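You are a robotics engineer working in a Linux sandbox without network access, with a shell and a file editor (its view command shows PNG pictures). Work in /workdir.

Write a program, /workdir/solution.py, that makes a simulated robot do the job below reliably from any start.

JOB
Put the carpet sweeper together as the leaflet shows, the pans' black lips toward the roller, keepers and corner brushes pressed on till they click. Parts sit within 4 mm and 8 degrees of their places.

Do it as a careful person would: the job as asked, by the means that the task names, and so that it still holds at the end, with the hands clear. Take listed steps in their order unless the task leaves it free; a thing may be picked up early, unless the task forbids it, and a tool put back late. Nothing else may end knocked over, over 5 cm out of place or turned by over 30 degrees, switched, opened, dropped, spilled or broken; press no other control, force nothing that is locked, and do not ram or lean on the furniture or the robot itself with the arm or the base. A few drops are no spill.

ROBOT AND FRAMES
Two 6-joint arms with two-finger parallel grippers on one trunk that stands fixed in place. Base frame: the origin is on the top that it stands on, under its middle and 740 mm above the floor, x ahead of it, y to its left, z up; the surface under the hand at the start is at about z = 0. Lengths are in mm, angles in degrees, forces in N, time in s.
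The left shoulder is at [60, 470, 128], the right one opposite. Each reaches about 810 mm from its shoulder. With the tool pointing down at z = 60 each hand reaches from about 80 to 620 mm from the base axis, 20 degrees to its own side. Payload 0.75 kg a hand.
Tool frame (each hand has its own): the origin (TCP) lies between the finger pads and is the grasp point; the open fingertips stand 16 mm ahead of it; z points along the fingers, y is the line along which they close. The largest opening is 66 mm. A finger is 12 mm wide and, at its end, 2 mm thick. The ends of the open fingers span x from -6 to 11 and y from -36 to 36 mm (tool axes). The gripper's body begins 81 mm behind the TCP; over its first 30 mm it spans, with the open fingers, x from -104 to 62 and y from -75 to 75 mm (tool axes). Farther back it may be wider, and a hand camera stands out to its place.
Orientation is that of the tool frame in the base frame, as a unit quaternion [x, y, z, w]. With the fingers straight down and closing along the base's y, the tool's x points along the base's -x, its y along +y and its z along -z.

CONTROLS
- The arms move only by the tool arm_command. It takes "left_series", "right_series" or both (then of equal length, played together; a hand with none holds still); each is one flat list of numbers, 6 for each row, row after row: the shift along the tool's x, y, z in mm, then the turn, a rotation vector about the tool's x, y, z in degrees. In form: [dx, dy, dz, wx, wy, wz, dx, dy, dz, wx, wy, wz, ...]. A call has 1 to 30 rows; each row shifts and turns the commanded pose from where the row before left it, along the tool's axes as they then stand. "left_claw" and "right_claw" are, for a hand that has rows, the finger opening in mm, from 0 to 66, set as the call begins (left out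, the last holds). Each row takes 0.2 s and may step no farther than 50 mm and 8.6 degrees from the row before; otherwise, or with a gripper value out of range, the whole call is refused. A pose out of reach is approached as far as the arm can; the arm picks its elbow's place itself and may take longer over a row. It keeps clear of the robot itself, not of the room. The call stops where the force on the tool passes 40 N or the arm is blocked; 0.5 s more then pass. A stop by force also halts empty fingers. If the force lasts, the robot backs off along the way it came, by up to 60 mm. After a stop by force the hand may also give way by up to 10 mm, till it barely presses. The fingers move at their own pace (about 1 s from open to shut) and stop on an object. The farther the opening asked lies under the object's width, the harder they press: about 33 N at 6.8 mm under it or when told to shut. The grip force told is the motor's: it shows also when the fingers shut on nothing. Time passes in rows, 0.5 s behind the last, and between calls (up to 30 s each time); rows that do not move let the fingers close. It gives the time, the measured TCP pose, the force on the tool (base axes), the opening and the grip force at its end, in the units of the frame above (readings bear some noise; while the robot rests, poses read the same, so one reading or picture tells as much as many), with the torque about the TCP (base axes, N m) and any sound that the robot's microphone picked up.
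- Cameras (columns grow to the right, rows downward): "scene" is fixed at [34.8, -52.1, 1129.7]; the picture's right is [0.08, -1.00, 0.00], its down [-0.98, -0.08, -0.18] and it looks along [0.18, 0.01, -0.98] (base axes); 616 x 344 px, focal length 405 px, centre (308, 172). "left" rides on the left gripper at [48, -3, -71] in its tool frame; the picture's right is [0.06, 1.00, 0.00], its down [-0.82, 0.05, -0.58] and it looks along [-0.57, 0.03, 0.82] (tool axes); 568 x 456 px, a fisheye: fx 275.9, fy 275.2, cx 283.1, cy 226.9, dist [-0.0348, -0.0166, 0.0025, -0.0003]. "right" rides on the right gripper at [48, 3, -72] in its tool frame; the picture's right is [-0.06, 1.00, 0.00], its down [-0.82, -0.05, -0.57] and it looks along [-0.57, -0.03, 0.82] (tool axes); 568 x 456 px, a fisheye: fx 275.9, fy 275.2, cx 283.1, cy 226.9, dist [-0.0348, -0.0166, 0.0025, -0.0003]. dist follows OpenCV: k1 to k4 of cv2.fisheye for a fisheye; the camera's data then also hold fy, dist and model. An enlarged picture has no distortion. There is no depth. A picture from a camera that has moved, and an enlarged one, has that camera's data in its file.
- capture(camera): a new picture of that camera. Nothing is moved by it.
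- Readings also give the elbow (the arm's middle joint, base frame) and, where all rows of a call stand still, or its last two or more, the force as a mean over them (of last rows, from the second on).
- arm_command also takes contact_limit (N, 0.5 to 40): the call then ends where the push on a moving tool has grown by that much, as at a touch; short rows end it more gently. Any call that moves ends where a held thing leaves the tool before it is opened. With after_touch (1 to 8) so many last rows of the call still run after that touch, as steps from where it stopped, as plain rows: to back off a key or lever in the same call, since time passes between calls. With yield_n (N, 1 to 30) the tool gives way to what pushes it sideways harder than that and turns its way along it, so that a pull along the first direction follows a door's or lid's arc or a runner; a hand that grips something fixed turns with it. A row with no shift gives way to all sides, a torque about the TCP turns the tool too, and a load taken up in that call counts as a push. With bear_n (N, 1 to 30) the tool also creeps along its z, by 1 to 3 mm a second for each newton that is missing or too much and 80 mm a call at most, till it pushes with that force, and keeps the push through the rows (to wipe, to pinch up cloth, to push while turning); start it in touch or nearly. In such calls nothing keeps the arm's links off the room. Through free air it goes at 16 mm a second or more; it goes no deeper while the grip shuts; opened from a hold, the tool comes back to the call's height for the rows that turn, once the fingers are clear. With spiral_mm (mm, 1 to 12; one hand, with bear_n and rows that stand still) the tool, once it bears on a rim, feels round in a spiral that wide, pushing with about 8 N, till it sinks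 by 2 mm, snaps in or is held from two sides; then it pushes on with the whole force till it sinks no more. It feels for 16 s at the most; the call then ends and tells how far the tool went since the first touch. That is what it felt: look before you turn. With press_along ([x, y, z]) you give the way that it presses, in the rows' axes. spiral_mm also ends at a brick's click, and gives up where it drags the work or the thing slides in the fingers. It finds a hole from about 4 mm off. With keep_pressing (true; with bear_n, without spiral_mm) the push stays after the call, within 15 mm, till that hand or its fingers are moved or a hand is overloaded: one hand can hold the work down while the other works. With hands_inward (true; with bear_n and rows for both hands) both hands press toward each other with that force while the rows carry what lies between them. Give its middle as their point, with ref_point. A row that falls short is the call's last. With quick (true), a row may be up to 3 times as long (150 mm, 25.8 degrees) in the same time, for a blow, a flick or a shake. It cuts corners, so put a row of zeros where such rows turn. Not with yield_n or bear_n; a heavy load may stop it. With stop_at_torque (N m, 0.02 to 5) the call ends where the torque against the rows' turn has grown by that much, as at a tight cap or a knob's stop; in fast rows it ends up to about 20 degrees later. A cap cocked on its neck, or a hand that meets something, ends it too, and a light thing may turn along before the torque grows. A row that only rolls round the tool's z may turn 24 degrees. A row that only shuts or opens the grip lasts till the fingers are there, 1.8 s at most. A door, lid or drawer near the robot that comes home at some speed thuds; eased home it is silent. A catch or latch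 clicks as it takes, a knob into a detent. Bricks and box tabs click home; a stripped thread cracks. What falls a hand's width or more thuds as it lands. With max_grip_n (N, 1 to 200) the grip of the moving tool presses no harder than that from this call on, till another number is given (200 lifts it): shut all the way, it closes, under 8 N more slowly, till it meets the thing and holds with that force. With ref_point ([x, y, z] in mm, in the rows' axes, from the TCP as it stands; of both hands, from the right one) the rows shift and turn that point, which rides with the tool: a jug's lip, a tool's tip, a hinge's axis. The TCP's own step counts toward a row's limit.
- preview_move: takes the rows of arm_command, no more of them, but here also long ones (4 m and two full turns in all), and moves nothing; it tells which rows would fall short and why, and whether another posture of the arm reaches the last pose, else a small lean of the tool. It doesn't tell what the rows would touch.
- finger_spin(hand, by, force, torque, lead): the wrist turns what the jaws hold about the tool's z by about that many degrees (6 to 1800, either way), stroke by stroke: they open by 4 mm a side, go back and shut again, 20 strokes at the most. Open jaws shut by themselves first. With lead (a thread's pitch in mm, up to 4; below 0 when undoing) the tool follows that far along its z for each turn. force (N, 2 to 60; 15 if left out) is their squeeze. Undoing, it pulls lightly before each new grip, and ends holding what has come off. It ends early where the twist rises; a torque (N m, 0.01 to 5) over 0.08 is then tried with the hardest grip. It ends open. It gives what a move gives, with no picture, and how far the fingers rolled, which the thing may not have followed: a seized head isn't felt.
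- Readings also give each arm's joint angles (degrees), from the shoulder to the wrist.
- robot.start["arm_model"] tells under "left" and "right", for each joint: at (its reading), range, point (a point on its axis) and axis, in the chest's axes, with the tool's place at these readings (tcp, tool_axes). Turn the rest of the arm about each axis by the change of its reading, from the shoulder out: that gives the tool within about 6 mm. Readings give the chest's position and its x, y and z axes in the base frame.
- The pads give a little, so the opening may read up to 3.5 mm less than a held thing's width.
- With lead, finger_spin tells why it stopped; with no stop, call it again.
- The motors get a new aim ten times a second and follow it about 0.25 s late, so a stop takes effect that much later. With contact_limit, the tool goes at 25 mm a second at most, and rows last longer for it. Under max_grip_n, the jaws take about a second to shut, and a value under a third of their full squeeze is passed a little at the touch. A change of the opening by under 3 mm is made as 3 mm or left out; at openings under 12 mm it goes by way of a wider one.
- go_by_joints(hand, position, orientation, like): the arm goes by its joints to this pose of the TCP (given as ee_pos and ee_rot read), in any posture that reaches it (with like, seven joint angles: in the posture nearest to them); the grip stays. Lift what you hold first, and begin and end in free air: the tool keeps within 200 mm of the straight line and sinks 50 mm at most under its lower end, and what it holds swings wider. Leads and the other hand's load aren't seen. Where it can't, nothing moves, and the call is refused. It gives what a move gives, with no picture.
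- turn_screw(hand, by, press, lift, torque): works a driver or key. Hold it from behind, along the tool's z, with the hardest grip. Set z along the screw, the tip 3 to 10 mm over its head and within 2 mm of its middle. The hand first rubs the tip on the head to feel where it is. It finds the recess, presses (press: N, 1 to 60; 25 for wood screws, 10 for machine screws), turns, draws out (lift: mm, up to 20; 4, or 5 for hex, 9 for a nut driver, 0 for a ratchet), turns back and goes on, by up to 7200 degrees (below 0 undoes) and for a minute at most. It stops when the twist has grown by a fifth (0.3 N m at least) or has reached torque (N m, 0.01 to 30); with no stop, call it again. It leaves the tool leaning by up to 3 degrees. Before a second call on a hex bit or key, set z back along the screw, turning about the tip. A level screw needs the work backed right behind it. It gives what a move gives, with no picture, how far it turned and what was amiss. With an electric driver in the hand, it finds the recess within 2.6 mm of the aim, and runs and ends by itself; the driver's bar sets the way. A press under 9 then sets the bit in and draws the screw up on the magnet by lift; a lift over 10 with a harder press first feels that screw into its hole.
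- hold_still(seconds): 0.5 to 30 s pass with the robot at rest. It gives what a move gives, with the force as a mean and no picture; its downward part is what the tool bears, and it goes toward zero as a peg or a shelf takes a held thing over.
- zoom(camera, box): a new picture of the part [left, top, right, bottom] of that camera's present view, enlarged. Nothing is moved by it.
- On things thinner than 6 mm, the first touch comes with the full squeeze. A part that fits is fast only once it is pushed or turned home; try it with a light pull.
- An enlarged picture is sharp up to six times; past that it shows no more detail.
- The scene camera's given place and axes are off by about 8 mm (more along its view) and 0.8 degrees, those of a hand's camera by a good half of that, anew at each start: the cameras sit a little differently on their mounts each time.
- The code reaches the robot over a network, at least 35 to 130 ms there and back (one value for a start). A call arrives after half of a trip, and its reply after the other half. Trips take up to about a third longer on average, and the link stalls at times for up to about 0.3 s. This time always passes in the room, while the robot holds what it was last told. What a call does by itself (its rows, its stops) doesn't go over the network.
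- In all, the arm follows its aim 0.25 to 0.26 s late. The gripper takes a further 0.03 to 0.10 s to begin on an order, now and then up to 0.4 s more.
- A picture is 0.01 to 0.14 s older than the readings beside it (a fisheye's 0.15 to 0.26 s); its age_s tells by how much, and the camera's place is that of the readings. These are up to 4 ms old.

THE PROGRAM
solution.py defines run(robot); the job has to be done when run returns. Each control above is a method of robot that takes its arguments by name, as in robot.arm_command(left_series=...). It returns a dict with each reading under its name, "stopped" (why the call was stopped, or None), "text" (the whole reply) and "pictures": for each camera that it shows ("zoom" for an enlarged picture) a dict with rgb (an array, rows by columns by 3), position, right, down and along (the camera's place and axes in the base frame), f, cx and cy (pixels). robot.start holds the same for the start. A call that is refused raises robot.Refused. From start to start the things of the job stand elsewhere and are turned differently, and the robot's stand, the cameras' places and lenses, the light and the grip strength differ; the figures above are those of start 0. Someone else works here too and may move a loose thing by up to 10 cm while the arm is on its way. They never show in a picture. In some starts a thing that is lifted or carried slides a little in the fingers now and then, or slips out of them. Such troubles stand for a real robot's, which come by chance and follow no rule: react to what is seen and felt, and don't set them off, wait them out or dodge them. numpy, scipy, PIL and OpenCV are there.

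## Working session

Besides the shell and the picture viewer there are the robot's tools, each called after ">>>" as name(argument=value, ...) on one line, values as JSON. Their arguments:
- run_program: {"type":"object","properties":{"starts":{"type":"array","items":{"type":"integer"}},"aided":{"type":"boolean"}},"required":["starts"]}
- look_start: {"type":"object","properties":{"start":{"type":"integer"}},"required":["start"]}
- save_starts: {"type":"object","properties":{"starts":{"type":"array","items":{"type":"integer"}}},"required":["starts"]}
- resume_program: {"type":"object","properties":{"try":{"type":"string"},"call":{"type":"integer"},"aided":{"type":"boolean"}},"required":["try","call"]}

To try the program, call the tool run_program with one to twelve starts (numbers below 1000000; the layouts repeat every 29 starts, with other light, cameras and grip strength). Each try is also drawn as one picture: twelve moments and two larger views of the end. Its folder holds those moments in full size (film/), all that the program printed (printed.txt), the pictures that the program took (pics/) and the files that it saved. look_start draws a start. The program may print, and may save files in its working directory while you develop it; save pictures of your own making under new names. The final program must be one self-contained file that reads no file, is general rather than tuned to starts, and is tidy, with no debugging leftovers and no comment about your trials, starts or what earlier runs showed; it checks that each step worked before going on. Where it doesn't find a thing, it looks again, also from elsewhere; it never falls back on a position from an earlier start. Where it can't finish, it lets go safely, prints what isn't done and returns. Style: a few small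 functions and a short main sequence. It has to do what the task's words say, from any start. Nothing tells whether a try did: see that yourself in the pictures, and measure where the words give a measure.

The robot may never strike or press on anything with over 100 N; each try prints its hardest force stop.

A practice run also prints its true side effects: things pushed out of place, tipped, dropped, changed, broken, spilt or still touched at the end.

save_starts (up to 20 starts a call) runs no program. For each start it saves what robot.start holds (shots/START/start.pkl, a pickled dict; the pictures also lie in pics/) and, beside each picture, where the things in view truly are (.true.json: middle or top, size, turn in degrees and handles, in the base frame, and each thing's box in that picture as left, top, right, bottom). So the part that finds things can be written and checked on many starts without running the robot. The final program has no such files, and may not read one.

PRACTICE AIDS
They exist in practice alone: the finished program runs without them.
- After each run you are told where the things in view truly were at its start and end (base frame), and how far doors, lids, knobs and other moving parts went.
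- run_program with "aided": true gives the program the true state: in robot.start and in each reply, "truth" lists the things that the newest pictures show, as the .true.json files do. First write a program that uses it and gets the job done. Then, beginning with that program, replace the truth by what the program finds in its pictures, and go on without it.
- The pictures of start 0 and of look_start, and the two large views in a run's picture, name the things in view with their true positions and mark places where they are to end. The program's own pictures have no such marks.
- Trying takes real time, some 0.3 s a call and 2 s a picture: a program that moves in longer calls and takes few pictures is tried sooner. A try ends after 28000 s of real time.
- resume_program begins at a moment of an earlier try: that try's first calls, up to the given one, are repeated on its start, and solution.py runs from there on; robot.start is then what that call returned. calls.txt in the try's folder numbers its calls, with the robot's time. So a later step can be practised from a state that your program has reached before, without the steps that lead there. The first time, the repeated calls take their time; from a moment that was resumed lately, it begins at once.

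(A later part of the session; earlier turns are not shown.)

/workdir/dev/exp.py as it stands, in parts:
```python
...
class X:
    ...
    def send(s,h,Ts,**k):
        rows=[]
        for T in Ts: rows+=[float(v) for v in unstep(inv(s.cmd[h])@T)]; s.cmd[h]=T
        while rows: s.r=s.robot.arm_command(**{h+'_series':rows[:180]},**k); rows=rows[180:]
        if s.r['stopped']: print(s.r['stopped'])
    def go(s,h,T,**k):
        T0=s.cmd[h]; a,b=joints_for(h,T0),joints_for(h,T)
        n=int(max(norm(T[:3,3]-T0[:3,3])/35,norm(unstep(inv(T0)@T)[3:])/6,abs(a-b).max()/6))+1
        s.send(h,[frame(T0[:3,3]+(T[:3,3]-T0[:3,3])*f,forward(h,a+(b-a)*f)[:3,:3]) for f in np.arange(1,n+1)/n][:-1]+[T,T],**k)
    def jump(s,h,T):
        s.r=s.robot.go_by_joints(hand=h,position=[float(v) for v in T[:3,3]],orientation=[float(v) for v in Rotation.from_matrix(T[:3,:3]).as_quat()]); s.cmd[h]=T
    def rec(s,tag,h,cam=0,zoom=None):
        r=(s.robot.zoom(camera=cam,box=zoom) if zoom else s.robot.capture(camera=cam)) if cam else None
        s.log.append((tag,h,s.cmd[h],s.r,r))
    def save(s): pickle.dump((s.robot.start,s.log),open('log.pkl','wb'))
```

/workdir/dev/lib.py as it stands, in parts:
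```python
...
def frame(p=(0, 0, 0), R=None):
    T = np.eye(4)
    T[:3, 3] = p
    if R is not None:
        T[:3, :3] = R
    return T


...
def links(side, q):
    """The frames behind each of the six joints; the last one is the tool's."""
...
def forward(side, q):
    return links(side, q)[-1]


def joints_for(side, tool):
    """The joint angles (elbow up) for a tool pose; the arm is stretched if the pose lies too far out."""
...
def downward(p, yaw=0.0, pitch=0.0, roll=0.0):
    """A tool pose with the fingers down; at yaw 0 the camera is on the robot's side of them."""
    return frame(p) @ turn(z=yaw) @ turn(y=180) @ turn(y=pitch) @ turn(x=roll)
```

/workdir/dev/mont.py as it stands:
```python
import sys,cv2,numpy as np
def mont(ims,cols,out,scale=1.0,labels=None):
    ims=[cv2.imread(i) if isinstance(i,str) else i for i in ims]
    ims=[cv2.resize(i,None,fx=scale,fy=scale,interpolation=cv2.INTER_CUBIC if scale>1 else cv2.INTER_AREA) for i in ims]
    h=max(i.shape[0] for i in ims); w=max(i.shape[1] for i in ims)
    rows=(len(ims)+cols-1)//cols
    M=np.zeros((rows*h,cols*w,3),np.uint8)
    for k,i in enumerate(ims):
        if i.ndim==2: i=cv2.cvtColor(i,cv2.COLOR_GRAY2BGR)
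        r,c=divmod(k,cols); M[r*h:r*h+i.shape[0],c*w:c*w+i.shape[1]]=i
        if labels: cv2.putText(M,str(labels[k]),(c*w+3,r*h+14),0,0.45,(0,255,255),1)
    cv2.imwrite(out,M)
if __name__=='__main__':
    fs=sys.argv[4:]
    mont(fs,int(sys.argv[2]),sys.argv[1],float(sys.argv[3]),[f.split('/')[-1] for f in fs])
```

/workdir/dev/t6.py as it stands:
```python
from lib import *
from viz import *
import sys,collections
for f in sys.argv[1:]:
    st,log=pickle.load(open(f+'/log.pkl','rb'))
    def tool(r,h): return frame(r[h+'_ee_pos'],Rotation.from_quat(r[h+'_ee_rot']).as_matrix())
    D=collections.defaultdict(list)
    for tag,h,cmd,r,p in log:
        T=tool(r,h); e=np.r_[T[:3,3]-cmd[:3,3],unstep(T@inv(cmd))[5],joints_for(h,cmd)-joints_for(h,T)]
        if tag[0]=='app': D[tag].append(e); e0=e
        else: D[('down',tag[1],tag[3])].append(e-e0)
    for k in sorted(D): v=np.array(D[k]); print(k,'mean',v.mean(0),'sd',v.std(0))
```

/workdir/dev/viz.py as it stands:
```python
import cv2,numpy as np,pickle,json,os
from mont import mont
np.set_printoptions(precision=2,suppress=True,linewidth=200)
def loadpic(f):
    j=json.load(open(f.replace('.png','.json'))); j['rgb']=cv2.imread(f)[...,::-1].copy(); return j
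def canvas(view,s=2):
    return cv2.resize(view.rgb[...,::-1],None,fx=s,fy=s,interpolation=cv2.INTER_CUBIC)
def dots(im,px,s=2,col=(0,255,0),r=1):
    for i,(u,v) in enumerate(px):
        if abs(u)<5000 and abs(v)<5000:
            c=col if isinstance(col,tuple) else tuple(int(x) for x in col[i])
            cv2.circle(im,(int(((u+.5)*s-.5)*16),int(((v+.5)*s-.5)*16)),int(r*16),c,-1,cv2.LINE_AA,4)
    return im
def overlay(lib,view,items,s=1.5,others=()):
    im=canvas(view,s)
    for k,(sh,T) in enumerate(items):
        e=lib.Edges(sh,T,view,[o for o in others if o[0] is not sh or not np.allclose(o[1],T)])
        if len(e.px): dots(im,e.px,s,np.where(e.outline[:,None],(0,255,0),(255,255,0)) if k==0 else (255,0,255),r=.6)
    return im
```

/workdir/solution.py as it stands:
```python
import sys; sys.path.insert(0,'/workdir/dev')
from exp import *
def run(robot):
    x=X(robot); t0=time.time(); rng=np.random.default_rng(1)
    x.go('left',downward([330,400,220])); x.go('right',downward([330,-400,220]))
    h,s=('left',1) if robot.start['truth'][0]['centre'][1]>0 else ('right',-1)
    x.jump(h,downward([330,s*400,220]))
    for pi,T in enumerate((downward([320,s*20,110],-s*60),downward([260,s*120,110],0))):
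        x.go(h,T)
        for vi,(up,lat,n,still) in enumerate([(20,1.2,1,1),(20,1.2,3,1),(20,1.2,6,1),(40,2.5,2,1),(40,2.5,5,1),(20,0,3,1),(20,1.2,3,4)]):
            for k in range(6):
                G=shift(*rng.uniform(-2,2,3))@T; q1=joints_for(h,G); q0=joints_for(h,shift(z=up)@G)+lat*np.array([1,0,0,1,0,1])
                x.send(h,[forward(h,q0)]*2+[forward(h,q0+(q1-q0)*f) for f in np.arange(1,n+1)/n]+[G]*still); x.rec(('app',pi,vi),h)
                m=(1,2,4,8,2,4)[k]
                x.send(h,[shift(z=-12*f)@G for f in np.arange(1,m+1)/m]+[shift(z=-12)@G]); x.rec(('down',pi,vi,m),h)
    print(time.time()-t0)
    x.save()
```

```bash
cd /workdir; sed -i 's/x.send(h,\[forward(h,q0)\]\*2+/x.send(h,[forward(h,(q0+joints_for(h,x.cmd[h]))\/2)]+[forward(h,q0)]*2+/' solution.py; grep -n "q0)\]" solution.py
```

```text
13:                x.send(h,[forward(h,(q0+joints_for(h,x.cmd[h]))/2)]+[forward(h,q0)]*2+[forward(h,q0+(q1-q0)*f) for f in np.arange(1,n+1)/n]+[G]*still); x.rec(('app',pi,vi),h)
```

>>> run_program(starts=[1,8], aided=true)

```text
start 1: the program ran to its end; ended at 322 s after 173 calls; force stops 0; side effects: none; picture: runs/011_start1/film.png
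truly, at the start (base frame, mm): carpet sweeper housing middle [341.0, 15.0, 24.0], turned -89.0 degrees; brush roller middle [460.0, 321.0, 29.0], turned -93.0 degrees; sweeper comb middle [395.0, 324.0, 31.0], turned -93.0 degrees; dust pan middle [475.0, -310.0, 30.0], turned -90.0 degrees; sweeper wheel middle [309.0, -214.0, 31.0], turned -90.0 degrees; sweeper wheel middle [309.0, -278.0, 31.0], turned -90.0 degrees; sweeper comb middle [350.0, 326.0, 31.0], turned -93.0 degrees; dust pan middle [388.0, -310.0, 30.0], turned -90.0 degrees; sweeper wheel middle [309.0, -342.0, 31.0], turned -90.0 degrees; sweeper wheel middle [309.0, -406.0, 31.0], turned -90.0 degrees; axle keeper middle [549.0, 315.0, 14.0], turned -152.0 degrees; corner brush middle [192.0, -102.0, 12.0], turned 31.0 degrees; corner brush middle [172.0, -286.0, 12.0], turned 175.0 degrees; axle keeper middle [109.0, -34.0, 12.0], turned 8.0 degrees; corner brush middle [118.0, -192.0, 12.0], turned -124.0 degrees; corner brush middle [225.0, -214.0, 16.0], turned -71.0 degrees
truly, at the end (base frame, mm): carpet sweeper housing middle [341.0, 15.0, 24.0], turned -89.0 degrees; brush roller middle [460.0, 321.0, 29.0], turned -93.0 degrees; sweeper comb middle [395.0, 324.0, 31.0], turned -93.0 degrees; dust pan middle [475.0, -310.0, 30.0], turned -90.0 degrees; sweeper wheel middle [309.0, -214.0, 31.0], turned -90.0 degrees; sweeper wheel middle [309.0, -278.0, 31.0], turned -90.0 degrees; sweeper comb middle [350.0, 326.0, 31.0], turned -93.0 degrees; dust pan middle [388.0, -310.0, 30.0], turned -90.0 degrees; sweeper wheel middle [309.0, -342.0, 31.0], turned -90.0 degrees; sweeper wheel middle [309.0, -406.0, 31.0], turned -90.0 degrees; axle keeper middle [549.0, 315.0, 14.0],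 turned -152.0 degrees; corner brush middle [192.0, -102.0, 12.0], turned 31.0 degrees; corner brush middle [172.0, -286.0, 12.0], turned 175.0 degrees; axle keeper middle [109.0, -34.0, 12.0], turned 8.0 degrees; corner brush middle [118.0, -192.0, 12.0], turned -124.0 degrees; corner brush middle [225.0, -214.0, 16.0], turned -71.0 degrees
193.3659806251526

start 8: the program ran to its end; ended at 316 s after 173 calls; force stops 0; side effects: none; picture: runs/011_start8/film.png
truly, at the start (base frame, mm): carpet sweeper housing middle [338.0, -5.0, 24.0], turned -90.0 degrees; brush roller middle [463.0, 292.0, 29.0], turned -89.0 degrees; sweeper comb middle [398.0, 291.0, 31.0], turned -89.0 degrees; dust pan middle [475.0, -310.0, 30.0], turned -90.0 degrees; sweeper wheel middle [309.0, -214.0, 31.0], turned -90.0 degrees; sweeper wheel middle [309.0, -278.0, 31.0], turned -90.0 degrees; sweeper comb middle [353.0, 290.0, 31.0], turned -89.0 degrees; dust pan middle [388.0, -310.0, 30.0], turned -90.0 degrees; sweeper wheel middle [309.0, -342.0, 31.0], turned -90.0 degrees; sweeper wheel middle [309.0, -406.0, 31.0], turned -90.0 degrees; axle keeper middle [209.0, 169.0, 15.0], turned 96.0 degrees; corner brush middle [165.0, -103.0, 12.0], turned -147.0 degrees; corner brush middle [126.0, -216.0, 12.0], turned 51.0 degrees; axle keeper middle [220.0, 303.0, 16.0], turned 1.0 degrees; corner brush middle [270.0, -164.0, 12.0], turned -9.0 degrees; corner brush middle [101.0, -76.0, 12.0], turned -21.0 degrees
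truly, at the end (base frame, mm): carpet sweeper housing middle [338.0, -5.0, 24.0], turned -90.0 degrees; brush roller middle [463.0, 292.0, 29.0], turned -89.0 degrees; sweeper comb middle [398.0, 291.0, 31.0], turned -89.0 degrees; dust pan middle [475.0, -310.0, 30.0], turned -90.0 degrees; sweeper wheel middle [309.0, -214.0, 31.0], turned -90.0 degrees; sweeper wheel middle [309.0, -278.0, 31.0], turned -90.0 degrees; sweeper comb middle [353.0, 290.0, 31.0], turned -89.0 degrees; dust pan middle [388.0, -310.0, 30.0], turned -90.0 degrees; sweeper wheel middle [309.0, -342.0, 31.0], turned -90.0 degrees; sweeper wheel middle [309.0, -406.0, 31.0], turned -90.0 degrees; axle keeper middle [209.0, 169.0, 15.0], turned 96.0 degrees; corner brush middle [165.0, -103.0, 12.0], turned -147.0 degrees; corner brush middle [126.0, -216.0, 12.0], turned 51.0 degrees; axle keeper middle [220.0, 303.0, 16.0], turned 1.0 degrees; corner brush middle [270.0, -164.0, 12.0], turned -9.0 degrees; corner brush middle [101.0, -76.0, 12.0], turned -21.0 degrees
190.87125253677368
```

```bash
cd /workdir/dev; python3 t6.py ../runs/011_start1 ../runs/011_start8
```

```text
('app', 0, 0) mean [ 1.8   1.67 -8.51 -0.24 -0.2  -1.08  0.25 -0.16 -0.31 -0.43] sd [0.87 1.24 4.64 0.04 0.13 0.44 0.54 0.1  0.38 0.15]
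('app', 0, 1) mean [  1.84   1.44 -10.01  -0.16  -0.16  -1.33   0.39  -0.25  -0.39  -0.29] sd [0.71 0.97 2.33 0.05 0.14 0.12 0.41 0.14 0.28 0.13]
('app', 0, 2) mean [ 1.56  2.32 -9.83 -0.1  -0.18 -1.16  0.12 -0.25 -0.37 -0.26] sd [0.55 0.75 2.18 0.05 0.07 0.29 0.44 0.17 0.3  0.08]
('app', 0, 3) mean [  0.5    0.39 -10.09  -0.2   -0.    -1.32   0.35  -0.17  -0.28  -0.19] sd [0.8  1.68 3.92 0.06 0.13 0.28 0.79 0.13 0.48 0.18]
('app', 0, 4) mean [  1.23   1.96 -10.45  -0.13  -0.15  -1.22   0.11  -0.19  -0.3   -0.26] sd [1.1  0.72 2.54 0.12 0.1  0.34 0.6  0.13 0.41 0.1 ]
('app', 0, 5) mean [  0.08   0.31 -10.47   0.03  -0.02  -1.53   0.66  -0.    -0.65   0.01] sd [0.88 1.   3.01 0.07 0.12 0.25 0.26 0.04 0.13 0.16]
('app', 0, 6) mean [  0.67   1.48 -10.48  -0.06  -0.07  -1.32   0.27  -0.19  -0.43  -0.11] sd [0.89 0.46 2.94 0.06 0.09 0.26 0.15 0.12 0.21 0.09]
('app', 1, 0) mean [ 1.14 -0.05 -4.19 -0.31 -0.04 -0.94  0.5  -0.21 -0.48 -0.27] sd [1.51 1.22 1.09 0.13 0.22 0.22 0.34 0.06 0.22 0.26]
('app', 1, 1) mean [ 1.54  0.29 -3.45 -0.17 -0.14 -0.84  0.51 -0.16 -0.53 -0.26] sd [0.77 0.62 0.51 0.06 0.12 0.11 0.15 0.1  0.14 0.12]
('app', 1, 2) mean [ 1.77  0.17 -2.85 -0.06 -0.16 -0.9   0.7  -0.16 -0.75 -0.16] sd [0.46 0.43 0.88 0.11 0.09 0.14 0.19 0.12 0.22 0.18]
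('app', 1, 3) mean [ 2.11  0.08 -2.43 -0.21 -0.18 -0.77  0.61 -0.18 -0.56 -0.33] sd [0.83 1.21 1.53 0.15 0.14 0.21 0.39 0.1  0.34 0.21]
('app', 1, 4) mean [ 2.62 -0.28 -2.43 -0.1  -0.19 -0.94  0.85 -0.25 -0.74 -0.2 ] sd [0.32 0.76 0.52 0.1  0.1  0.1  0.07 0.13 0.18 0.19]
('app', 1, 5) mean [ 0.51 -0.74 -3.52  0.06  0.08 -0.91  0.59 -0.19 -0.54  0.2 ] sd [1.06 0.68 1.32 0.06 0.15 0.16 0.18 0.05 0.11 0.16]
('app', 1, 6) mean [ 1.31  0.19 -4.18 -0.04 -0.04 -1.02  0.61 -0.28 -0.67  0.01] sd [0.88 0.79 1.18 0.09 0.12 0.17 0.1  0.14 0.1  0.18]
('down', 0, 1) mean [ 0.14 -0.21  2.71 -0.01  0.01  0.19  0.19 -0.03 -0.13  0.  ] sd [0.44 0.66 2.68 0.03 0.04 0.14 0.42 0.06 0.3  0.07]
('down', 0, 2) mean [-0.18 -0.19  2.76  0.02  0.02  0.26  0.09  0.01 -0.07  0.04] sd [0.39 0.65 1.84 0.05 0.05 0.17 0.32 0.07 0.24 0.07]
('down', 0, 4) mean [-0.49  0.29  1.72  0.02  0.01  0.29 -0.17  0.05  0.05  0.03] sd [0.5  1.   1.86 0.05 0.04 0.09 0.39 0.12 0.23 0.07]
('down', 0, 8) mean [ 0.04 -0.26  3.49  0.04 -0.    0.35  0.06  0.03  0.    0.04] sd [0.72 1.2  3.12 0.04 0.03 0.06 0.58 0.07 0.36 0.07]
('down', 1, 1) mean [-0.37  0.01  1.33 -0.    0.02  0.23 -0.05  0.05 -0.    0.01] sd [0.49 0.85 1.52 0.   0.07 0.16 0.25 0.07 0.13 0.09]
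('down', 1, 2) mean [-0.44 -0.23  1.41  0.04  0.04  0.17  0.05  0.06 -0.1   0.06] sd [0.72 0.77 1.15 0.09 0.07 0.23 0.33 0.08 0.26 0.13]
('down', 1, 4) mean [-0.41 -0.12  1.29  0.02  0.04  0.25 -0.09  0.03  0.09  0.06] sd [0.55 0.76 1.32 0.06 0.07 0.21 0.2  0.07 0.14 0.1 ]
('down', 1, 8) mean [-0.07 -0.96  1.23  0.07  0.06  0.02  0.23  0.02 -0.11  0.13] sd [0.64 0.81 1.18 0.17 0.08 0.17 0.19 0.03 0.1  0.22]
('app', 0, 0) mean [-1.57  0.09 -9.69 -0.28 -0.12 -1.14  0.12 -0.1  -0.21 -0.39] sd [0.3  0.8  3.63 0.06 0.09 0.27 0.39 0.12 0.29 0.1 ]
('app', 0, 1) mean [ -3.03  -0.14 -12.91  -0.05  -0.22  -1.27  -0.28  -0.17   0.01  -0.25] sd [0.35 0.66 3.7  0.05 0.05 0.31 0.26 0.08 0.23 0.08]
('app', 0, 2) mean [ -2.44   0.23 -11.98  -0.19  -0.18  -1.38   0.1   -0.19  -0.25  -0.34] sd [0.22 0.38 1.75 0.07 0.06 0.12 0.3  0.08 0.31 0.11]
('app', 0, 3) mean [ -1.45  -1.04 -10.51  -0.27  -0.02  -1.07  -0.16  -0.16  -0.15  -0.27] sd [0.94 0.79 3.86 0.15 0.1  0.41 0.46 0.17 0.37 0.17]
('app', 0, 4) mean [-2.27  1.14 -9.1  -0.2  -0.23 -1.35  0.61 -0.14 -0.59 -0.41] sd [0.52 0.58 2.04 0.06 0.1  0.3  0.33 0.13 0.35 0.13]
('app', 0, 5) mean [ -1.14  -0.37 -11.37  -0.25  -0.12  -1.25  -0.01   0.08  -0.09  -0.38] sd [1.02 0.93 3.61 0.   0.13 0.24 0.38 0.07 0.27 0.13]
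('app', 0, 6) mean [ -2.16   0.74 -10.88  -0.07  -0.21  -1.47   0.46  -0.1   -0.49  -0.28] sd [0.37 0.34 2.03 0.09 0.04 0.28 0.24 0.06 0.17 0.12]
('app', 1, 0) mean [-0.94 -0.1  -4.72 -0.02 -0.03 -0.71  0.05 -0.18 -0.17  0.01] sd [0.44 0.73 1.37 0.14 0.07 0.13 0.14 0.11 0.13 0.17]
('app', 1, 1) mean [-1.28 -0.06 -4.04 -0.19  0.01 -0.64  0.09 -0.34 -0.28 -0.07] sd [0.77 0.38 1.2  0.09 0.12 0.16 0.1  0.12 0.07 0.19]
('app', 1, 2) mean [-1.56  0.42 -3.62 -0.04 -0.08 -0.7   0.27 -0.3  -0.45 -0.02] sd [0.47 0.44 0.49 0.18 0.08 0.06 0.13 0.17 0.18 0.11]
('app', 1, 3) mean [-1.36 -0.61 -2.55  0.06  0.01 -0.4   0.05 -0.3  -0.39  0.17] sd [0.66 0.92 0.77 0.06 0.1  0.18 0.25 0.11 0.25 0.11]
('app', 1, 4) mean [-1.74  0.45 -2.35  0.06 -0.09 -0.49  0.22 -0.33 -0.41  0.08] sd [0.29 0.6  0.32 0.06 0.07 0.1  0.17 0.09 0.11 0.08]
('app', 1, 5) mean [-0.37 -0.76 -3.12  0.21  0.11 -0.53  0.12 -0.22 -0.37  0.4 ] sd [0.8  0.91 0.9  0.04 0.15 0.11 0.15 0.11 0.06 0.14]
('app', 1, 6) mean [-2.04  0.69 -3.52  0.13 -0.12 -0.66  0.23 -0.39 -0.39  0.14] sd [0.65 0.25 0.73 0.04 0.07 0.12 0.12 0.07 0.1  0.08]
('down', 0, 1) mean [-0.09 -0.27  2.74 -0.01  0.    0.29  0.03  0.01 -0.1  -0.  ] sd [0.24 0.47 1.5  0.08 0.03 0.08 0.25 0.05 0.17 0.1 ]
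('down', 0, 2) mean [ 0.07 -0.18  2.54  0.03  0.01  0.3  -0.03  0.02  0.02  0.03] sd [0.29 0.53 1.65 0.05 0.02 0.16 0.36 0.06 0.27 0.05]
('down', 0, 4) mean [ 0.15 -0.11  2.92  0.02  0.02  0.28  0.08  0.01 -0.08  0.04] sd [0.54 0.66 1.62 0.09 0.05 0.12 0.33 0.1  0.22 0.09]
('down', 0, 8) mean [ 0.19 -0.16  2.69  0.01  0.02  0.33 -0.06  0.02  0.06  0.03] sd [0.52 0.43 1.6  0.03 0.03 0.11 0.32 0.06 0.22 0.06]
('down', 1, 1) mean [ 0.04 -0.3   0.36  0.02  0.    0.12 -0.1   0.05  0.08  0.01] sd [0.26 0.43 0.45 0.04 0.06 0.07 0.09 0.03 0.04 0.1 ]
('down', 1, 2) mean [ 0.31  0.13  1.19  0.    0.02  0.11  0.09  0.03 -0.05  0.01] sd [0.18 0.37 1.05 0.   0.05 0.1  0.14 0.06 0.16 0.07]
('down', 1, 4) mean [ 0.39  0.03  0.81  0.    0.04  0.06  0.08  0.02 -0.04  0.04] sd [0.36 0.55 0.61 0.04 0.06 0.11 0.17 0.07 0.14 0.09]
('down', 1, 8) mean [0.3  0.07 0.81 0.   0.02 0.12 0.   0.02 0.07 0.02] sd [0.57 0.91 1.33 0.06 0.06 0.26 0.29 0.08 0.16 0.06]
```

```bash
cd /workdir/dev; cat > t7.py <<'E'
from lib import *
from viz import *
import sys,collections
st,log=pickle.load(open('../runs/011_start8/log.pkl','rb'))
def tool(r,h): return frame(r[h+'_ee_pos'],Rotation.from_quat(r[h+'_ee_rot']).as_matrix())
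for tag,h,cmd,r,p in log[:60]:
    T=tool(r,h); qc=joints_for(h,cmd); print(tag[:3],qc[[1,2,4]],T[:3,3]-cmd[:3,3],qc-joints_for(h,T),np.array(r[h+'_force']))
E
python3 t7.py
```

```text
('app', 0, 0) [35.52 60.09 84.39] [-2.15  0.4  -3.98] [-0.24 -0.63  0.34  0.05 -0.53 -0.5 ] [0.3 0.8 0.9]
('down', 0, 0) [35.86 61.8  82.34] [-2.55 -0.5  -3.98] [-0.27 -0.46  0.04  0.15 -0.46 -0.55] [0.1 0.6 1.8]
('app', 0, 0) [35.17 60.49 84.34] [-1.39  1.55 -5.99] [-0.22 -1.11  0.78 -0.01 -0.6  -0.47] [0.4 0.5 1. ]
('down', 0, 0) [35.51 62.21 82.29] [-1.89  0.35 -6.59] [-0.2  -0.84  0.2  -0.01 -0.28 -0.45] [1.2 0.4 0.9]
('app', 0, 0) [35.18 60.38 84.45] [ -1.41  -0.94 -13.  ] [-0.03 -1.16 -0.47 -0.13  0.26 -0.27] [2.6 3.4 1. ]
('down', 0, 0) [35.51 62.1  82.39] [-1.21 -0.94 -8.9 ] [-0.04 -0.82 -0.29 -0.06  0.08 -0.29] [0.6 2.7 1.1]
('app', 0, 0) [35.08 60.56 84.36] [ -1.51  -0.61 -12.05] [-0.03 -1.28 -0.1  -0.2  -0.1  -0.42] [1.  2.8 0.6]
('down', 0, 0) [35.42 62.27 82.31] [-1.41 -0.61 -8.55] [-0.01 -0.88 -0.11 -0.23 -0.07 -0.39] [0.5 1.9 0.8]
('app', 0, 0) [35.28 60.39 84.33] [-1.22  0.15 -9.41] [-0.02 -1.13  0.17 -0.28 -0.2  -0.24] [1.4 2.  1.4]
('down', 0, 0) [35.62 62.1  82.28] [-1.52 -0.05 -6.91] [-0.02 -0.67 -0.16 -0.31  0.08 -0.24] [0.8 1.7 1.3]
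('app', 0, 0) [34.77 61.19 84.04] [ -1.71  -0.04 -13.71] [-0.16 -1.53  0.02  0.   -0.08 -0.42] [2.  3.1 0.3]
('down', 0, 0) [35.13 62.89 81.99] [ -1.61  -0.24 -10.81] [-0.15 -1.25  0.09  0.02 -0.18 -0.41] [1.8 3.  1.2]
('app', 0, 1) [34.73 61.01 84.27] [ -2.81   0.05 -15.8 ] [-0.21 -1.51 -0.42 -0.16  0.3  -0.29] [1.7 2.5 0.6]
('down', 0, 1) [35.07 62.72 82.21] [ -2.61   0.45 -10.5 ] [-0.24 -1.21  0.08 -0.09 -0.15 -0.33] [1.6 2.3 0.9]
('app', 0, 1) [34.93 60.48 84.59] [ -2.72  -1.24 -16.32] [-0.15 -1.39 -0.73 -0.12  0.33 -0.23] [3.2 3.8 0.5]
('down', 0, 1) [35.26 62.21 82.53] [ -2.72  -1.44 -12.42] [-0.13 -0.95 -0.74 -0.14  0.31 -0.2 ] [1.8 3.1 0. ]
('app', 0, 1) [35.51 59.8  84.69] [-3.35  1.   -6.96] [-0.31 -0.81  0.08 -0.16 -0.23 -0.39] [-0.5 -0.6  2. ]
('down', 0, 1) [35.84 61.53 82.63] [-2.25  0.8  -6.56] [-0.16 -0.88  0.27 -0.26 -0.3  -0.22] [1.3 1.1 0.6]
('app', 0, 1) [34.65 60.96 84.38] [ -3.51  -0.34 -15.88] [-0.19 -1.59 -0.3  -0.33 -0.04 -0.15] [ 1.9  3.2 -0.4]
('down', 0, 1) [34.99 62.69 82.32] [-2.11  0.36 -9.88] [-0.13 -1.26  0.28 -0.24 -0.35 -0.1 ] [1.2 1.7 1.2]
('app', 0, 1) [34.77 61.03 84.2 ] [ -2.56  -0.06 -13.69] [-0.18 -1.45 -0.12 -0.15 -0.07 -0.16] [2.7 2.8 0.7]
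('down', 0, 1) [35.11 62.74 82.15] [-2.46  0.14 -9.19] [-0.21 -1.11  0.17 -0.08 -0.33 -0.2 ] [1.4 2.  0.9]
('app', 0, 1) [35.29 59.9  84.81] [-3.21 -0.25 -8.77] [-0.26 -0.87 -0.17 -0.08 -0.24 -0.25] [-0.8  0.4  0.1]
('down', 0, 1) [35.61 61.64 82.75] [-2.31  1.15 -4.97] [-0.26 -0.77  0.38 -0.05 -0.38 -0.26] [ 1.1 -0.1  0.6]
('app', 0, 2) [34.9  60.93 84.17] [ -2.06  -0.41 -12.34] [-0.07 -1.57  0.35 -0.27 -0.61 -0.19] [0.8 3.3 1.1]
('down', 0, 2) [35.25 62.63 82.12] [-1.96 -0.31 -8.44] [-0.06 -1.17  0.42 -0.3  -0.66 -0.27] [0.4 2.4 0.9]
('app', 0, 2) [34.97 60.51 84.52] [ -2.55  -0.07 -13.81] [-0.14 -1.4  -0.22 -0.26  0.05 -0.21] [1.5 2.8 0.7]
('down', 0, 2) [35.3  62.24 82.46] [-2.45 -0.07 -9.91] [-0.14 -1.13  0.06 -0.24 -0.25 -0.2 ] [1.3 1.9 0.8]
('app', 0, 2) [34.91 60.63 84.47] [ -2.77   0.26 -13.56] [-0.24 -1.4  -0.18 -0.1   0.04 -0.33] [1.  3.6 0.6]
('down', 0, 2) [35.24 62.35 82.41] [-2.27  1.16 -8.26] [-0.23 -1.18  0.47 -0.12 -0.41 -0.32] [-0.3  1.9  1.5]
('app', 0, 2) [35.09 60.38 84.53] [-2.34  0.76 -8.51] [-0.21 -1.28  0.59 -0.14 -0.69 -0.45] [1. 2. 1.]
('down', 0, 2) [35.42 62.11 82.47] [-2.14  0.66 -6.11] [-0.21 -0.94  0.46 -0.07 -0.55 -0.46] [-0.8  0.7  1.1]
('app', 0, 2) [35.18 60.27 84.55] [ -2.49   0.52 -11.43] [-0.23 -1.21 -0.09 -0.09  0.02 -0.48] [1.9 2.7 1.2]
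('down', 0, 2) [35.51 62.   82.49] [-2.19  0.72 -7.93] [-0.21 -0.88  0.01 -0.11  0.01 -0.45] [1.  1.6 1.6]
('app', 0, 2) [34.95 60.58 84.47] [ -2.45   0.33 -12.21] [-0.16 -1.45  0.17 -0.25 -0.3  -0.38] [1.8 3.6 0.8]
('down', 0, 2) [35.28 62.31 82.41] [-2.15 -0.27 -9.31] [-0.06 -1.06  0.04 -0.34 -0.25 -0.27] [0.8 2.8 0.7]
('app', 0, 3) [34.56 61.22 84.22] [ -1.97  -0.53 -14.22] [-0.16 -1.4  -0.31 -0.    0.12 -0.41] [2.2 2.6 0.3]
('down', 0, 3) [34.9  62.93 82.17] [ -2.07  -1.03 -11.52] [-0.15 -1.05 -0.39  0.02  0.11 -0.4 ] [1.1 2.1 0.5]
('app', 0, 3) [35.6 59.7 84.7] [-2.85 -0.21 -5.29] [-0.14 -0.38 -0.35 -0.31 -0.02 -0.52] [0.5 0.  1.3]
('down', 0, 3) [35.93 61.43 82.64] [-2.55  0.19 -4.49] [-0.14 -0.51  0.03 -0.31 -0.27 -0.35] [-0.2  0.2  0.7]
('app', 0, 3) [34.56 61.38 84.06] [ -1.6   -1.53 -15.48] [ 0.1  -1.52 -0.35 -0.43 -0.01 -0.36] [1.9 4.7 1.6]
('down', 0, 3) [34.91 63.08 82.01] [-0.8  -1.33 -8.78] [ 0.07 -1.16  0.32 -0.19 -0.64 -0.16] [0.8 1.8 1.3]
('app', 0, 3) [35.51 60.   84.49] [-0.58 -1.24 -8.23] [ 0.01 -0.67 -0.4  -0.    0.15 -0.08] [0.7 0.2 1. ]
('down', 0, 3) [35.85 61.72 82.44] [-0.88 -1.34 -5.33] [-0.01 -0.35 -0.41  0.01  0.09 -0.11] [-0.1  0.7  1.6]
('app', 0, 3) [35.05 60.41 84.55] [ -1.76  -2.46 -12.92] [-0.03 -1.19 -0.42 -0.01 -0.24 -0.12] [2.2 3.1 0.8]
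('down', 0, 3) [35.38 62.14 82.48] [-1.26 -1.86 -8.22] [-0.03 -0.86 -0.1   0.02 -0.39 -0.13] [1.4 2.6 1.2]
('app', 0, 3) [35.03 60.68 84.29] [ 0.05 -0.3  -6.93] [ 0.11 -1.26  0.86 -0.23 -0.92 -0.12] [0.8 1.4 1. ]
('down', 0, 3) [35.37 62.39 82.23] [ 0.25 -0.3  -4.83] [ 0.06 -0.98  0.79 -0.06 -0.83 -0.18] [0.3 0.2 0.8]
('app', 0, 4) [35.22 60.28 84.51] [-1.58  0.71 -8.26] [-0.11 -1.08  0.31 -0.22 -0.29 -0.24] [0.5 1.5 0.1]
('down', 0, 4) [35.55 62.   82.45] [-1.78  0.71 -6.06] [-0.13 -0.81  0.25 -0.21 -0.25 -0.36] [-0.4  1.5  1.7]
('app', 0, 4) [34.97 60.45 84.58] [-2.6   1.71 -7.08] [-0.23 -1.45  1.16 -0.3  -1.13 -0.3 ] [1.  1.9 1.6]
('down', 0, 4) [35.3  62.18 82.52] [-2.3   0.41 -7.68] [-0.19 -1.    0.27 -0.13 -0.39 -0.27] [-0.2  1.1  0.4]
('app', 0, 4) [35.57 59.6  84.83] [-1.71  0.56 -7.14] [-0.09 -0.87  0.15 -0.26 -0.19 -0.32] [ 0.1 -0.4  1.4]
('down', 0, 4) [35.9  61.34 82.76] [-1.61  0.86 -4.64] [-0.13 -0.6   0.16 -0.19 -0.11 -0.2 ] [0.1 0.5 1.5]
('app', 0, 4) [35.23 60.55 84.23] [-2.38  0.43 -8.35] [-0.27 -1.31  0.67  0.05 -0.86 -0.53] [0.8 3.  1.5]
('down', 0, 4) [35.58 62.25 82.18] [-2.28 -0.07 -6.85] [-0.2  -0.93  0.31 -0.03 -0.55 -0.35] [0.4 1.3 1.6]
('app', 0, 4) [34.86 60.72 84.42] [ -3.13   1.65 -11.5 ] [-0.37 -1.72  0.78 -0.06 -0.75 -0.62] [1.8 4.  0.3]
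('down', 0, 4) [35.19 62.44 82.36] [-3.43  1.15 -9.3 ] [-0.38 -1.34  0.54 -0.04 -0.64 -0.53] [0.8 2.1 1. ]
('app', 0, 4) [34.85 61.13 84.02] [ -2.26   1.8  -12.27] [-0.3  -1.67  0.56 -0.05 -0.32 -0.45] [1.9 3.4 1.2]
('down', 0, 4) [35.2  62.83 81.97] [ -2.76   0.5  -11.47] [-0.27 -1.38  0.19 -0.05 -0.25 -0.52] [ 0.2  2.4 -0.1]
```

```bash
cd /workdir/dev; cat > t8.py <<'E'
from lib import *
from viz import *
import sys,collections
def tool(r,h): return frame(r[h+'_ee_pos'],Rotation.from_quat(r[h+'_ee_rot']).as_matrix())
def jac(h,q):
    F=links(h,q); p=F[-1][:3,3]; ax=[F[i][:3,k] for i,k in enumerate((2,1,1,2,1,2))]
    return np.array([np.r_[np.cross(a,(p-f[:3,3])/1000),a] for a,f in zip(ax,F)]).T
for run in ('009_start1','011_start8'):
    st,log=pickle.load(open(f'../runs/{run}/log.pkl','rb')); A=[];B=[]
    for tag,h,cmd,r,p in log:
        if tag=='hyst' or tag[0] in('app','down'):
            q=joints_for(h,tool(r,h)); A.append(joints_for(h,cmd)-q); B.append(jac(h,q).T@np.r_[r[h+'_force'],r[h+'_torque']])
    A=np.array(A)[:43];B=np.array(B)[:43]
    for j in range(6):
        k=np.polyfit(A[:,j],B[:,j],1); print(run,j,k*[57.3,1],np.corrcoef(A[:,j],B[:,j])[0,1].round(2),A[:,j].std().round(2),B[:,j].std().round(3))
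    if run[2]=='9':
        for a,b in zip(A,B): print(a,b)
E
python3 t8.py
```

```text
009_start1 0 [-10.48  -0.07] -0.17 0.24 0.254
009_start1 1 [23.7   0.69] 0.75 0.75 0.412
009_start1 2 [-85.56  -0.85] -0.71 0.62 1.303
009_start1 3 [-11.5   -0.04] -0.35 0.21 0.119
009_start1 4 [58.72  0.09] 0.3 0.3 1.027
009_start1 5 [-5.57 -0.01] -0.81 0.34 0.041
[-0.08  0.22 -2.52 -0.1   0.65  0.44] [ 0.21  0.7   1.23  0.05  0.75 -0.09]
[ 0.08  0.05 -2.04  0.03  0.64  0.25] [-0.38  0.36  1.39 -0.21  1.06 -0.04]
[ 0.18  0.13 -2.01  0.13  0.67  0.19] [-0.46  0.75  1.64 -0.2   1.1  -0.04]
[ 0.3  -0.2  -1.6  -0.06  0.3   0.33] [-0.06  0.8   1.77 -0.07  1.2  -0.01]
[ 0.17 -0.07 -1.73  0.13  0.51  0.3 ] [-0.31  0.39  1.22 -0.17  0.94 -0.02]
[ 0.25 -0.53 -1.24 -0.    0.1   0.4 ] [-0.02  0.46  1.31 -0.03  0.94 -0.02]
[ 0.25 -0.33 -1.38  0.19  0.26  0.4 ] [-0.02  1.    1.95 -0.1   1.25 -0.06]
[ 0.1  -0.25 -1.38  0.38  0.38  0.4 ] [-0.29  0.53  1.41 -0.13  1.04 -0.05]
[ 0.34 -0.51 -1.01  0.12  0.1   0.13] [ 0.26  0.72  1.75  0.05  1.24 -0.07]
[ 0.32 -0.54 -0.95  0.12  0.06  0.11] [-0.07  0.75  1.64 -0.06  1.11 -0.04]
[ 0.06 -0.86 -0.52 -0.04 -0.08 -0.14] [ 0.19  0.17  0.63  0.11  0.53 -0.  ]
[-0.1  -1.08 -0.3  -0.29 -0.19 -0.3 ] [ 0.12  0.39  0.44  0.04  0.21 -0.02]
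[-0.29 -1.24 -0.28 -0.09 -0.03 -0.5 ] [ 0.13 -0.5  -1.19  0.1  -0.84  0.04]
[-0.18 -1.4  -0.28 -0.22 -0.18 -0.45] [ 0.05 -0.39 -0.13  0.08  0.07  0.04]
[-0.29 -1.59 -0.16 -0.16 -0.05 -0.  ] [ 0.05 -0.06 -0.99  0.05 -0.9   0.04]
[-0.15 -1.79  0.   -0.35 -0.21 -0.02] [ 0.17  0.38 -0.09  0.08 -0.33  0.04]
[-0.36 -1.95 -0.05 -0.31  0.07 -0.23] [-0.05  0.03 -1.3  -0.   -1.23  0.04]
[-0.32 -2.19 -0.06 -0.23 -0.13 -0.31] [ 0.22 -0.17 -1.52  0.1  -1.34  0.01]
[-0.31 -2.17 -0.02 -0.23 -0.27 -0.47] [-0.27 -0.15 -1.38 -0.06 -1.24  0.03]
[-0.38 -2.05 -0.07  0.17 -0.2  -0.57] [ 0.38 -0.24 -1.49  0.25 -1.23  0.08]
[-0.32 -2.11 -0.15 -0.07 -0.15 -0.51] [-0.33  0.28 -0.98 -0.11 -1.07  0.02]
[-0.29 -2.29  0.07 -0.21 -0.49 -0.48] [-0.1  -0.4  -1.25  0.02 -0.99  0.06]
[-0.02 -1.93 -0.23 -0.29 -0.02 -0.23] [-0.11 -0.56 -1.75  0.   -1.3   0.02]
[-0.21 -1.99 -0.26 -0.23 -0.1  -0.18] [-0.43 -0.33 -1.34 -0.15 -1.1   0.01]
[-0.43 -1.94 -0.29  0.16  0.03 -0.44] [-0.26 -0.15 -1.45 -0.05 -1.25  0.06]
[-0.23 -2.08 -0.08 -0.04 -0.23 -0.33] [-0.02 -0.06 -1.54 -0.01 -1.42  0.04]
[-0.22 -2.05 -0.13 -0.04 -0.22 -0.33] [ 0.39 -0.1  -1.53  0.18 -1.38  0.03]
[-0.02 -1.7  -0.76  0.16  0.26 -0.14] [-0.14 -0.3  -1.74 -0.08 -1.42 -0.  ]
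[ 0.16 -1.53 -0.89  0.07  0.24  0.07] [-0.28  0.03 -0.72 -0.14 -0.7   0.  ]
[ 0.15 -1.27 -1.19  0.26  0.48  0.16] [-0.27  0.73  0.22 -0.17 -0.17 -0.05]
[ 0.26 -1.07 -1.31  0.11  0.52  0.45] [-0.49  0.48  0.57 -0.27  0.27 -0.06]
[ 0.17 -0.89 -0.51  0.17 -0.48  0.38] [-0.61  0.22  1.34 -0.29  1.12 -0.05]
[ 0.15 -0.68 -0.63  0.3  -0.27  0.37] [-0.48  0.12  0.75 -0.23  0.67 -0.05]
[ 0.05 -0.59 -0.71  0.4  -0.14  0.28] [-0.16  0.63  1.35 -0.09  0.91 -0.02]
[ 0.29 -0.54 -0.95  0.26 -0.08  0.53] [-0.31  0.49  1.67 -0.15  1.31  0.  ]
[ 0.34 -0.39 -1.08 -0.03  0.47  0.26] [-0.21  0.06  0.41 -0.12  0.38 -0.02]
[ 0.24 -0.44 -1.28  0.2   0.16  0.1 ] [ 0.16  0.62  1.56  0.04  1.08 -0.04]
[ 0.25 -0.69 -0.99  0.15  0.05  0.27] [ 0.37  0.53  1.5   0.09  1.09 -0.05]
[ 0.26 -0.52 -1.06  0.25  0.09  0.28] [-0.03  0.54  1.28 -0.09  0.89 -0.05]
[ 0.16 -0.44 -1.19  0.39  0.19  0.28] [ 0.05  0.75  1.81 -0.02  1.26 -0.03]
[ 0.37 -0.69 -0.64  0.15 -0.28  0.5 ] [-0.19  0.83  1.84 -0.13  1.28 -0.04]
[ 0.19 -0.55 -0.72  0.34 -0.14  0.48] [ 0.3   0.22  1.31  0.07  1.16 -0.04]
[ 0.23 -0.66 -0.64  0.22 -0.34  0.12] [ 0.    0.38  1.36 -0.08  1.09 -0.06]
011_start8 0 [29.06  0.06] 0.17 0.09 0.288
011_start8 1 [-7.08 -0.65] -0.17 0.31 0.23
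011_start8 2 [18.41 -0.78] 0.34 0.34 0.319
011_start8 3 [-11.98   0.01] -0.23 0.13 0.116
011_start8 4 [-28.23  -0.5 ] -0.48 0.27 0.281
011_start8 5 [-3.4   0.02] -0.27 0.12 0.026
```

```bash
cd /workdir; cat > solution.py <<'E'
import sys; sys.path.insert(0,'/workdir/dev')
from exp import *
np.set_printoptions(precision=2,suppress=True,linewidth=200)
def run(robot):
    x=X(robot); t0=time.time(); rng=np.random.default_rng(1)
    x.go('left',downward([330,400,220])); x.go('right',downward([330,-400,220]))
    def pr(tag,h):
        T=x.tool(h); print(tag,x.r['time'],T[:3,3],T[:3,3]-x.cmd[h][:3,3],joints_for(h,x.cmd[h])-joints_for(h,T),np.array(x.r[h+'_force']),file=open('o.txt','a')); x.rec(tag,h)
    h='right'; x.jump(h,downward([330,-400,220])); x.go(h,downward([200,60,120]),right_claw=0)
    G=downward([200,60,60])
    for k in range(8):
        q1=joints_for(h,G); q0=q1+np.array([1.2,-1.5,-1.5,1.2,1.5,1.2]); n=4
        x.go(h,forward(h,q0)); x.send(h,[forward(h,q0+(q1-q0)*f) for f in np.arange(1,n+1)/n]+[G]); pr('same',h)
    for k in range(4): x.r=robot.hold_still(seconds=3); pr('hold',h)
    for k in range(4): x.send(h,[G]*5); pr('still',h)
    for z in range(40,-60,-8): x.send(h,[downward([200,60,z])]*2); pr('push',h)
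    x.go(h,G); pr('up',h)
    x.jump(h,G); pr('jump',h)
    for lim in (3,6):
        x.send(h,[downward([200,60,z]) for z in range(55,-45,-5)],contact_limit=lim); pr('touch',h); print(x.r['text'][:200],x.r['text'][-200:])
        x.cmd[h]=x.tool(h); x.go(h,G); pr('up',h); x.jump(h,G); pr('jump',h)
    for n in (5,15,25):
        x.go(h,downward([200,60,30])); x.send(h,[x.cmd[h]]*15,bear_n=n); pr('bear',h); print(x.r['text'][:200],x.r['text'][-200:])
        x.send(h,[x.cmd[h]]*2); pr('after',h)
        x.cmd[h]=x.tool(h); x.go(h,G); pr('up',h); x.jump(h,G); pr('jump',h)
    x.save()
E
```

```text
(no output)
```

>>> run_program(starts=[1], aided=true)

```text
start 1: the program ran to its end; ended at 100 s after 64 calls; force stops 2, the hardest at 47 N; side effects: none; picture: runs/012_start1/film.png
truly, at the start (base frame, mm): carpet sweeper housing middle [341.0, 15.0, 24.0], turned -89.0 degrees; brush roller middle [460.0, 321.0, 29.0], turned -93.0 degrees; sweeper comb middle [395.0, 324.0, 31.0], turned -93.0 degrees; dust pan middle [475.0, -310.0, 30.0], turned -90.0 degrees; sweeper wheel middle [309.0, -214.0, 31.0], turned -90.0 degrees; sweeper wheel middle [309.0, -278.0, 31.0], turned -90.0 degrees; sweeper comb middle [350.0, 326.0, 31.0], turned -93.0 degrees; dust pan middle [388.0, -310.0, 30.0], turned -90.0 degrees; sweeper wheel middle [309.0, -342.0, 31.0], turned -90.0 degrees; sweeper wheel middle [309.0, -406.0, 31.0], turned -90.0 degrees; axle keeper middle [549.0, 315.0, 14.0], turned -152.0 degrees; corner brush middle [192.0, -102.0, 12.0], turned 31.0 degrees; corner brush middle [172.0, -286.0, 12.0], turned 175.0 degrees; axle keeper middle [109.0, -34.0, 12.0], turned 8.0 degrees; corner brush middle [118.0,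 -192.0, 12.0], turned -124.0 degrees; corner brush middle [225.0, -214.0, 16.0], turned -71.0 degrees
truly, at the end (base frame, mm): carpet sweeper housing middle [341.0, 15.0, 24.0], turned -89.0 degrees; brush roller middle [460.0, 321.0, 29.0], turned -93.0 degrees; sweeper comb middle [395.0, 324.0, 31.0], turned -93.0 degrees; dust pan middle [475.0, -310.0, 30.0], turned -90.0 degrees; sweeper wheel middle [309.0, -214.0, 31.0], turned -90.0 degrees; sweeper wheel middle [309.0, -278.0, 31.0], turned -90.0 degrees; sweeper comb middle [350.0, 326.0, 31.0], turned -93.0 degrees; dust pan middle [388.0, -310.0, 30.0], turned -90.0 degrees; sweeper wheel middle [309.0, -342.0, 31.0], turned -90.0 degrees; sweeper wheel middle [309.0, -406.0, 31.0], turned -90.0 degrees; axle keeper middle [549.0, 315.0, 14.0], turned -152.0 degrees; corner brush middle [192.0, -102.0, 12.0], turned 31.0 degrees; axle keeper middle [109.0, -34.0, 12.0], turned 8.0 degrees; corner brush middle [225.0, -214.0, 16.0], turned -71.0 degrees; parts tray middle [355.0, 326.0, 18.0], turned -93.0 degrees; parts tray middle [363.0, -310.0, 18.0], turned -90.0 degrees
ne
stopped in row 2 (right hand): the force on the tool passed its limit at 45 N (the readings are from after the stop); the commanded pose is now the measured one
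stopped in row 10 (right hand): the force on the tool changed by as much as was asked; the commanded pose now lies on the row's line, as far along as the tool got
time: 70.4
left_ee_pos: [328.5, 401.7, 218.8]
left_ee_rot: [-0.001, 1.0, -0.007, -0.003]
left_force: [0.3, 0.0, 0.7]
left_torque: [-0.02, -0.03, 0.01]
left_opening: 65.9
left_grasp_force: 0.0
left_joi 
stops so far: 2, the hardest at 47 N
stopped in row 10 (right hand): the force on the tool changed by as much as was asked; the commanded pose now lies on the row's line, as far along as the tool got
stopped in row 10 (right hand): the force on the tool changed by as much as was asked; the commanded pose now lies on the row's line, as far along as the tool got
time: 75.1
left_ee_pos: [328.4, 401.8, 218.8]
left_ee_rot: [-0.001, 1.0, -0.007, -0.003]
left_force: [0.3, 0.9, -0.1]
left_torque: [0.02, 0.0, -0.01]
left_opening: 65.9
left_grasp_force: 0.1
left_join 
stops so far: 2, the hardest at 47 N
stopped in row 10 (right hand): the force on the tool changed by as much as was asked; the commanded pose now lies on the row's line, as far along as the tool got
time: 81.8
left_ee_pos: [328.4, 401.8, 218.9]
left_ee_rot: [-0.001, 1.0, -0.007, -0.003]
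left_force: [-0.3, -0.4, 0.6]
left_mean force: [0.22, -0.2, -0.17]
left_torque: [0.02, 0.01, 0.01]
left_opening right joints allow a turn about the tool's z of: [100.0, -250.0]
chest position: [0.1, -0.0, 128.0]
chest axes: [[1.0, 0.0, 0.0], [0.0, 1.0, 0.0], [0.0, 0.0, 1.0]]
stops so far: 2, the hardest at 47 N
time: 89.5
left_ee_pos: [328.3, 401.7, 219.0]
left_ee_rot: [0.0, 1.0, -0.007, -0.003]
left_force: [-0.8, 0.5, 0.1]
left_mean force: [0.22, -0.11, 0.15]
left_torque: [0.02, 0.01, 0.03]
left_opening: 65 oints allow a turn about the tool's z of: [100.0, -250.0]
chest position: [0.1, -0.0, 128.0]
chest axes: [[1.0, 0.0, 0.0001], [0.0, 1.0, 0.0], [-0.0001, 0.0, 1.0]]
stops so far: 2, the hardest at 47 N
time: 97.2
left_ee_pos: [328.3, 401.7, 219.0]
left_ee_rot: [0.0, 1.0, -0.007, -0.003]
left_force: [0.5, -0.2, 0.7]
left_mean force: [0.16, -0.11, 0.09]
left_torque: [0.0, -0.01, -0.03]
left_opening: 6 oints allow a turn about the tool's z of: [100.0, -250.0]
chest position: [0.1, -0.0, 128.0]
chest axes: [[1.0, 0.0, 0.0002], [0.0, 1.0, 0.0], [-0.0002, 0.0, 1.0]]
stops so far: 2, the hardest at 47 N
```

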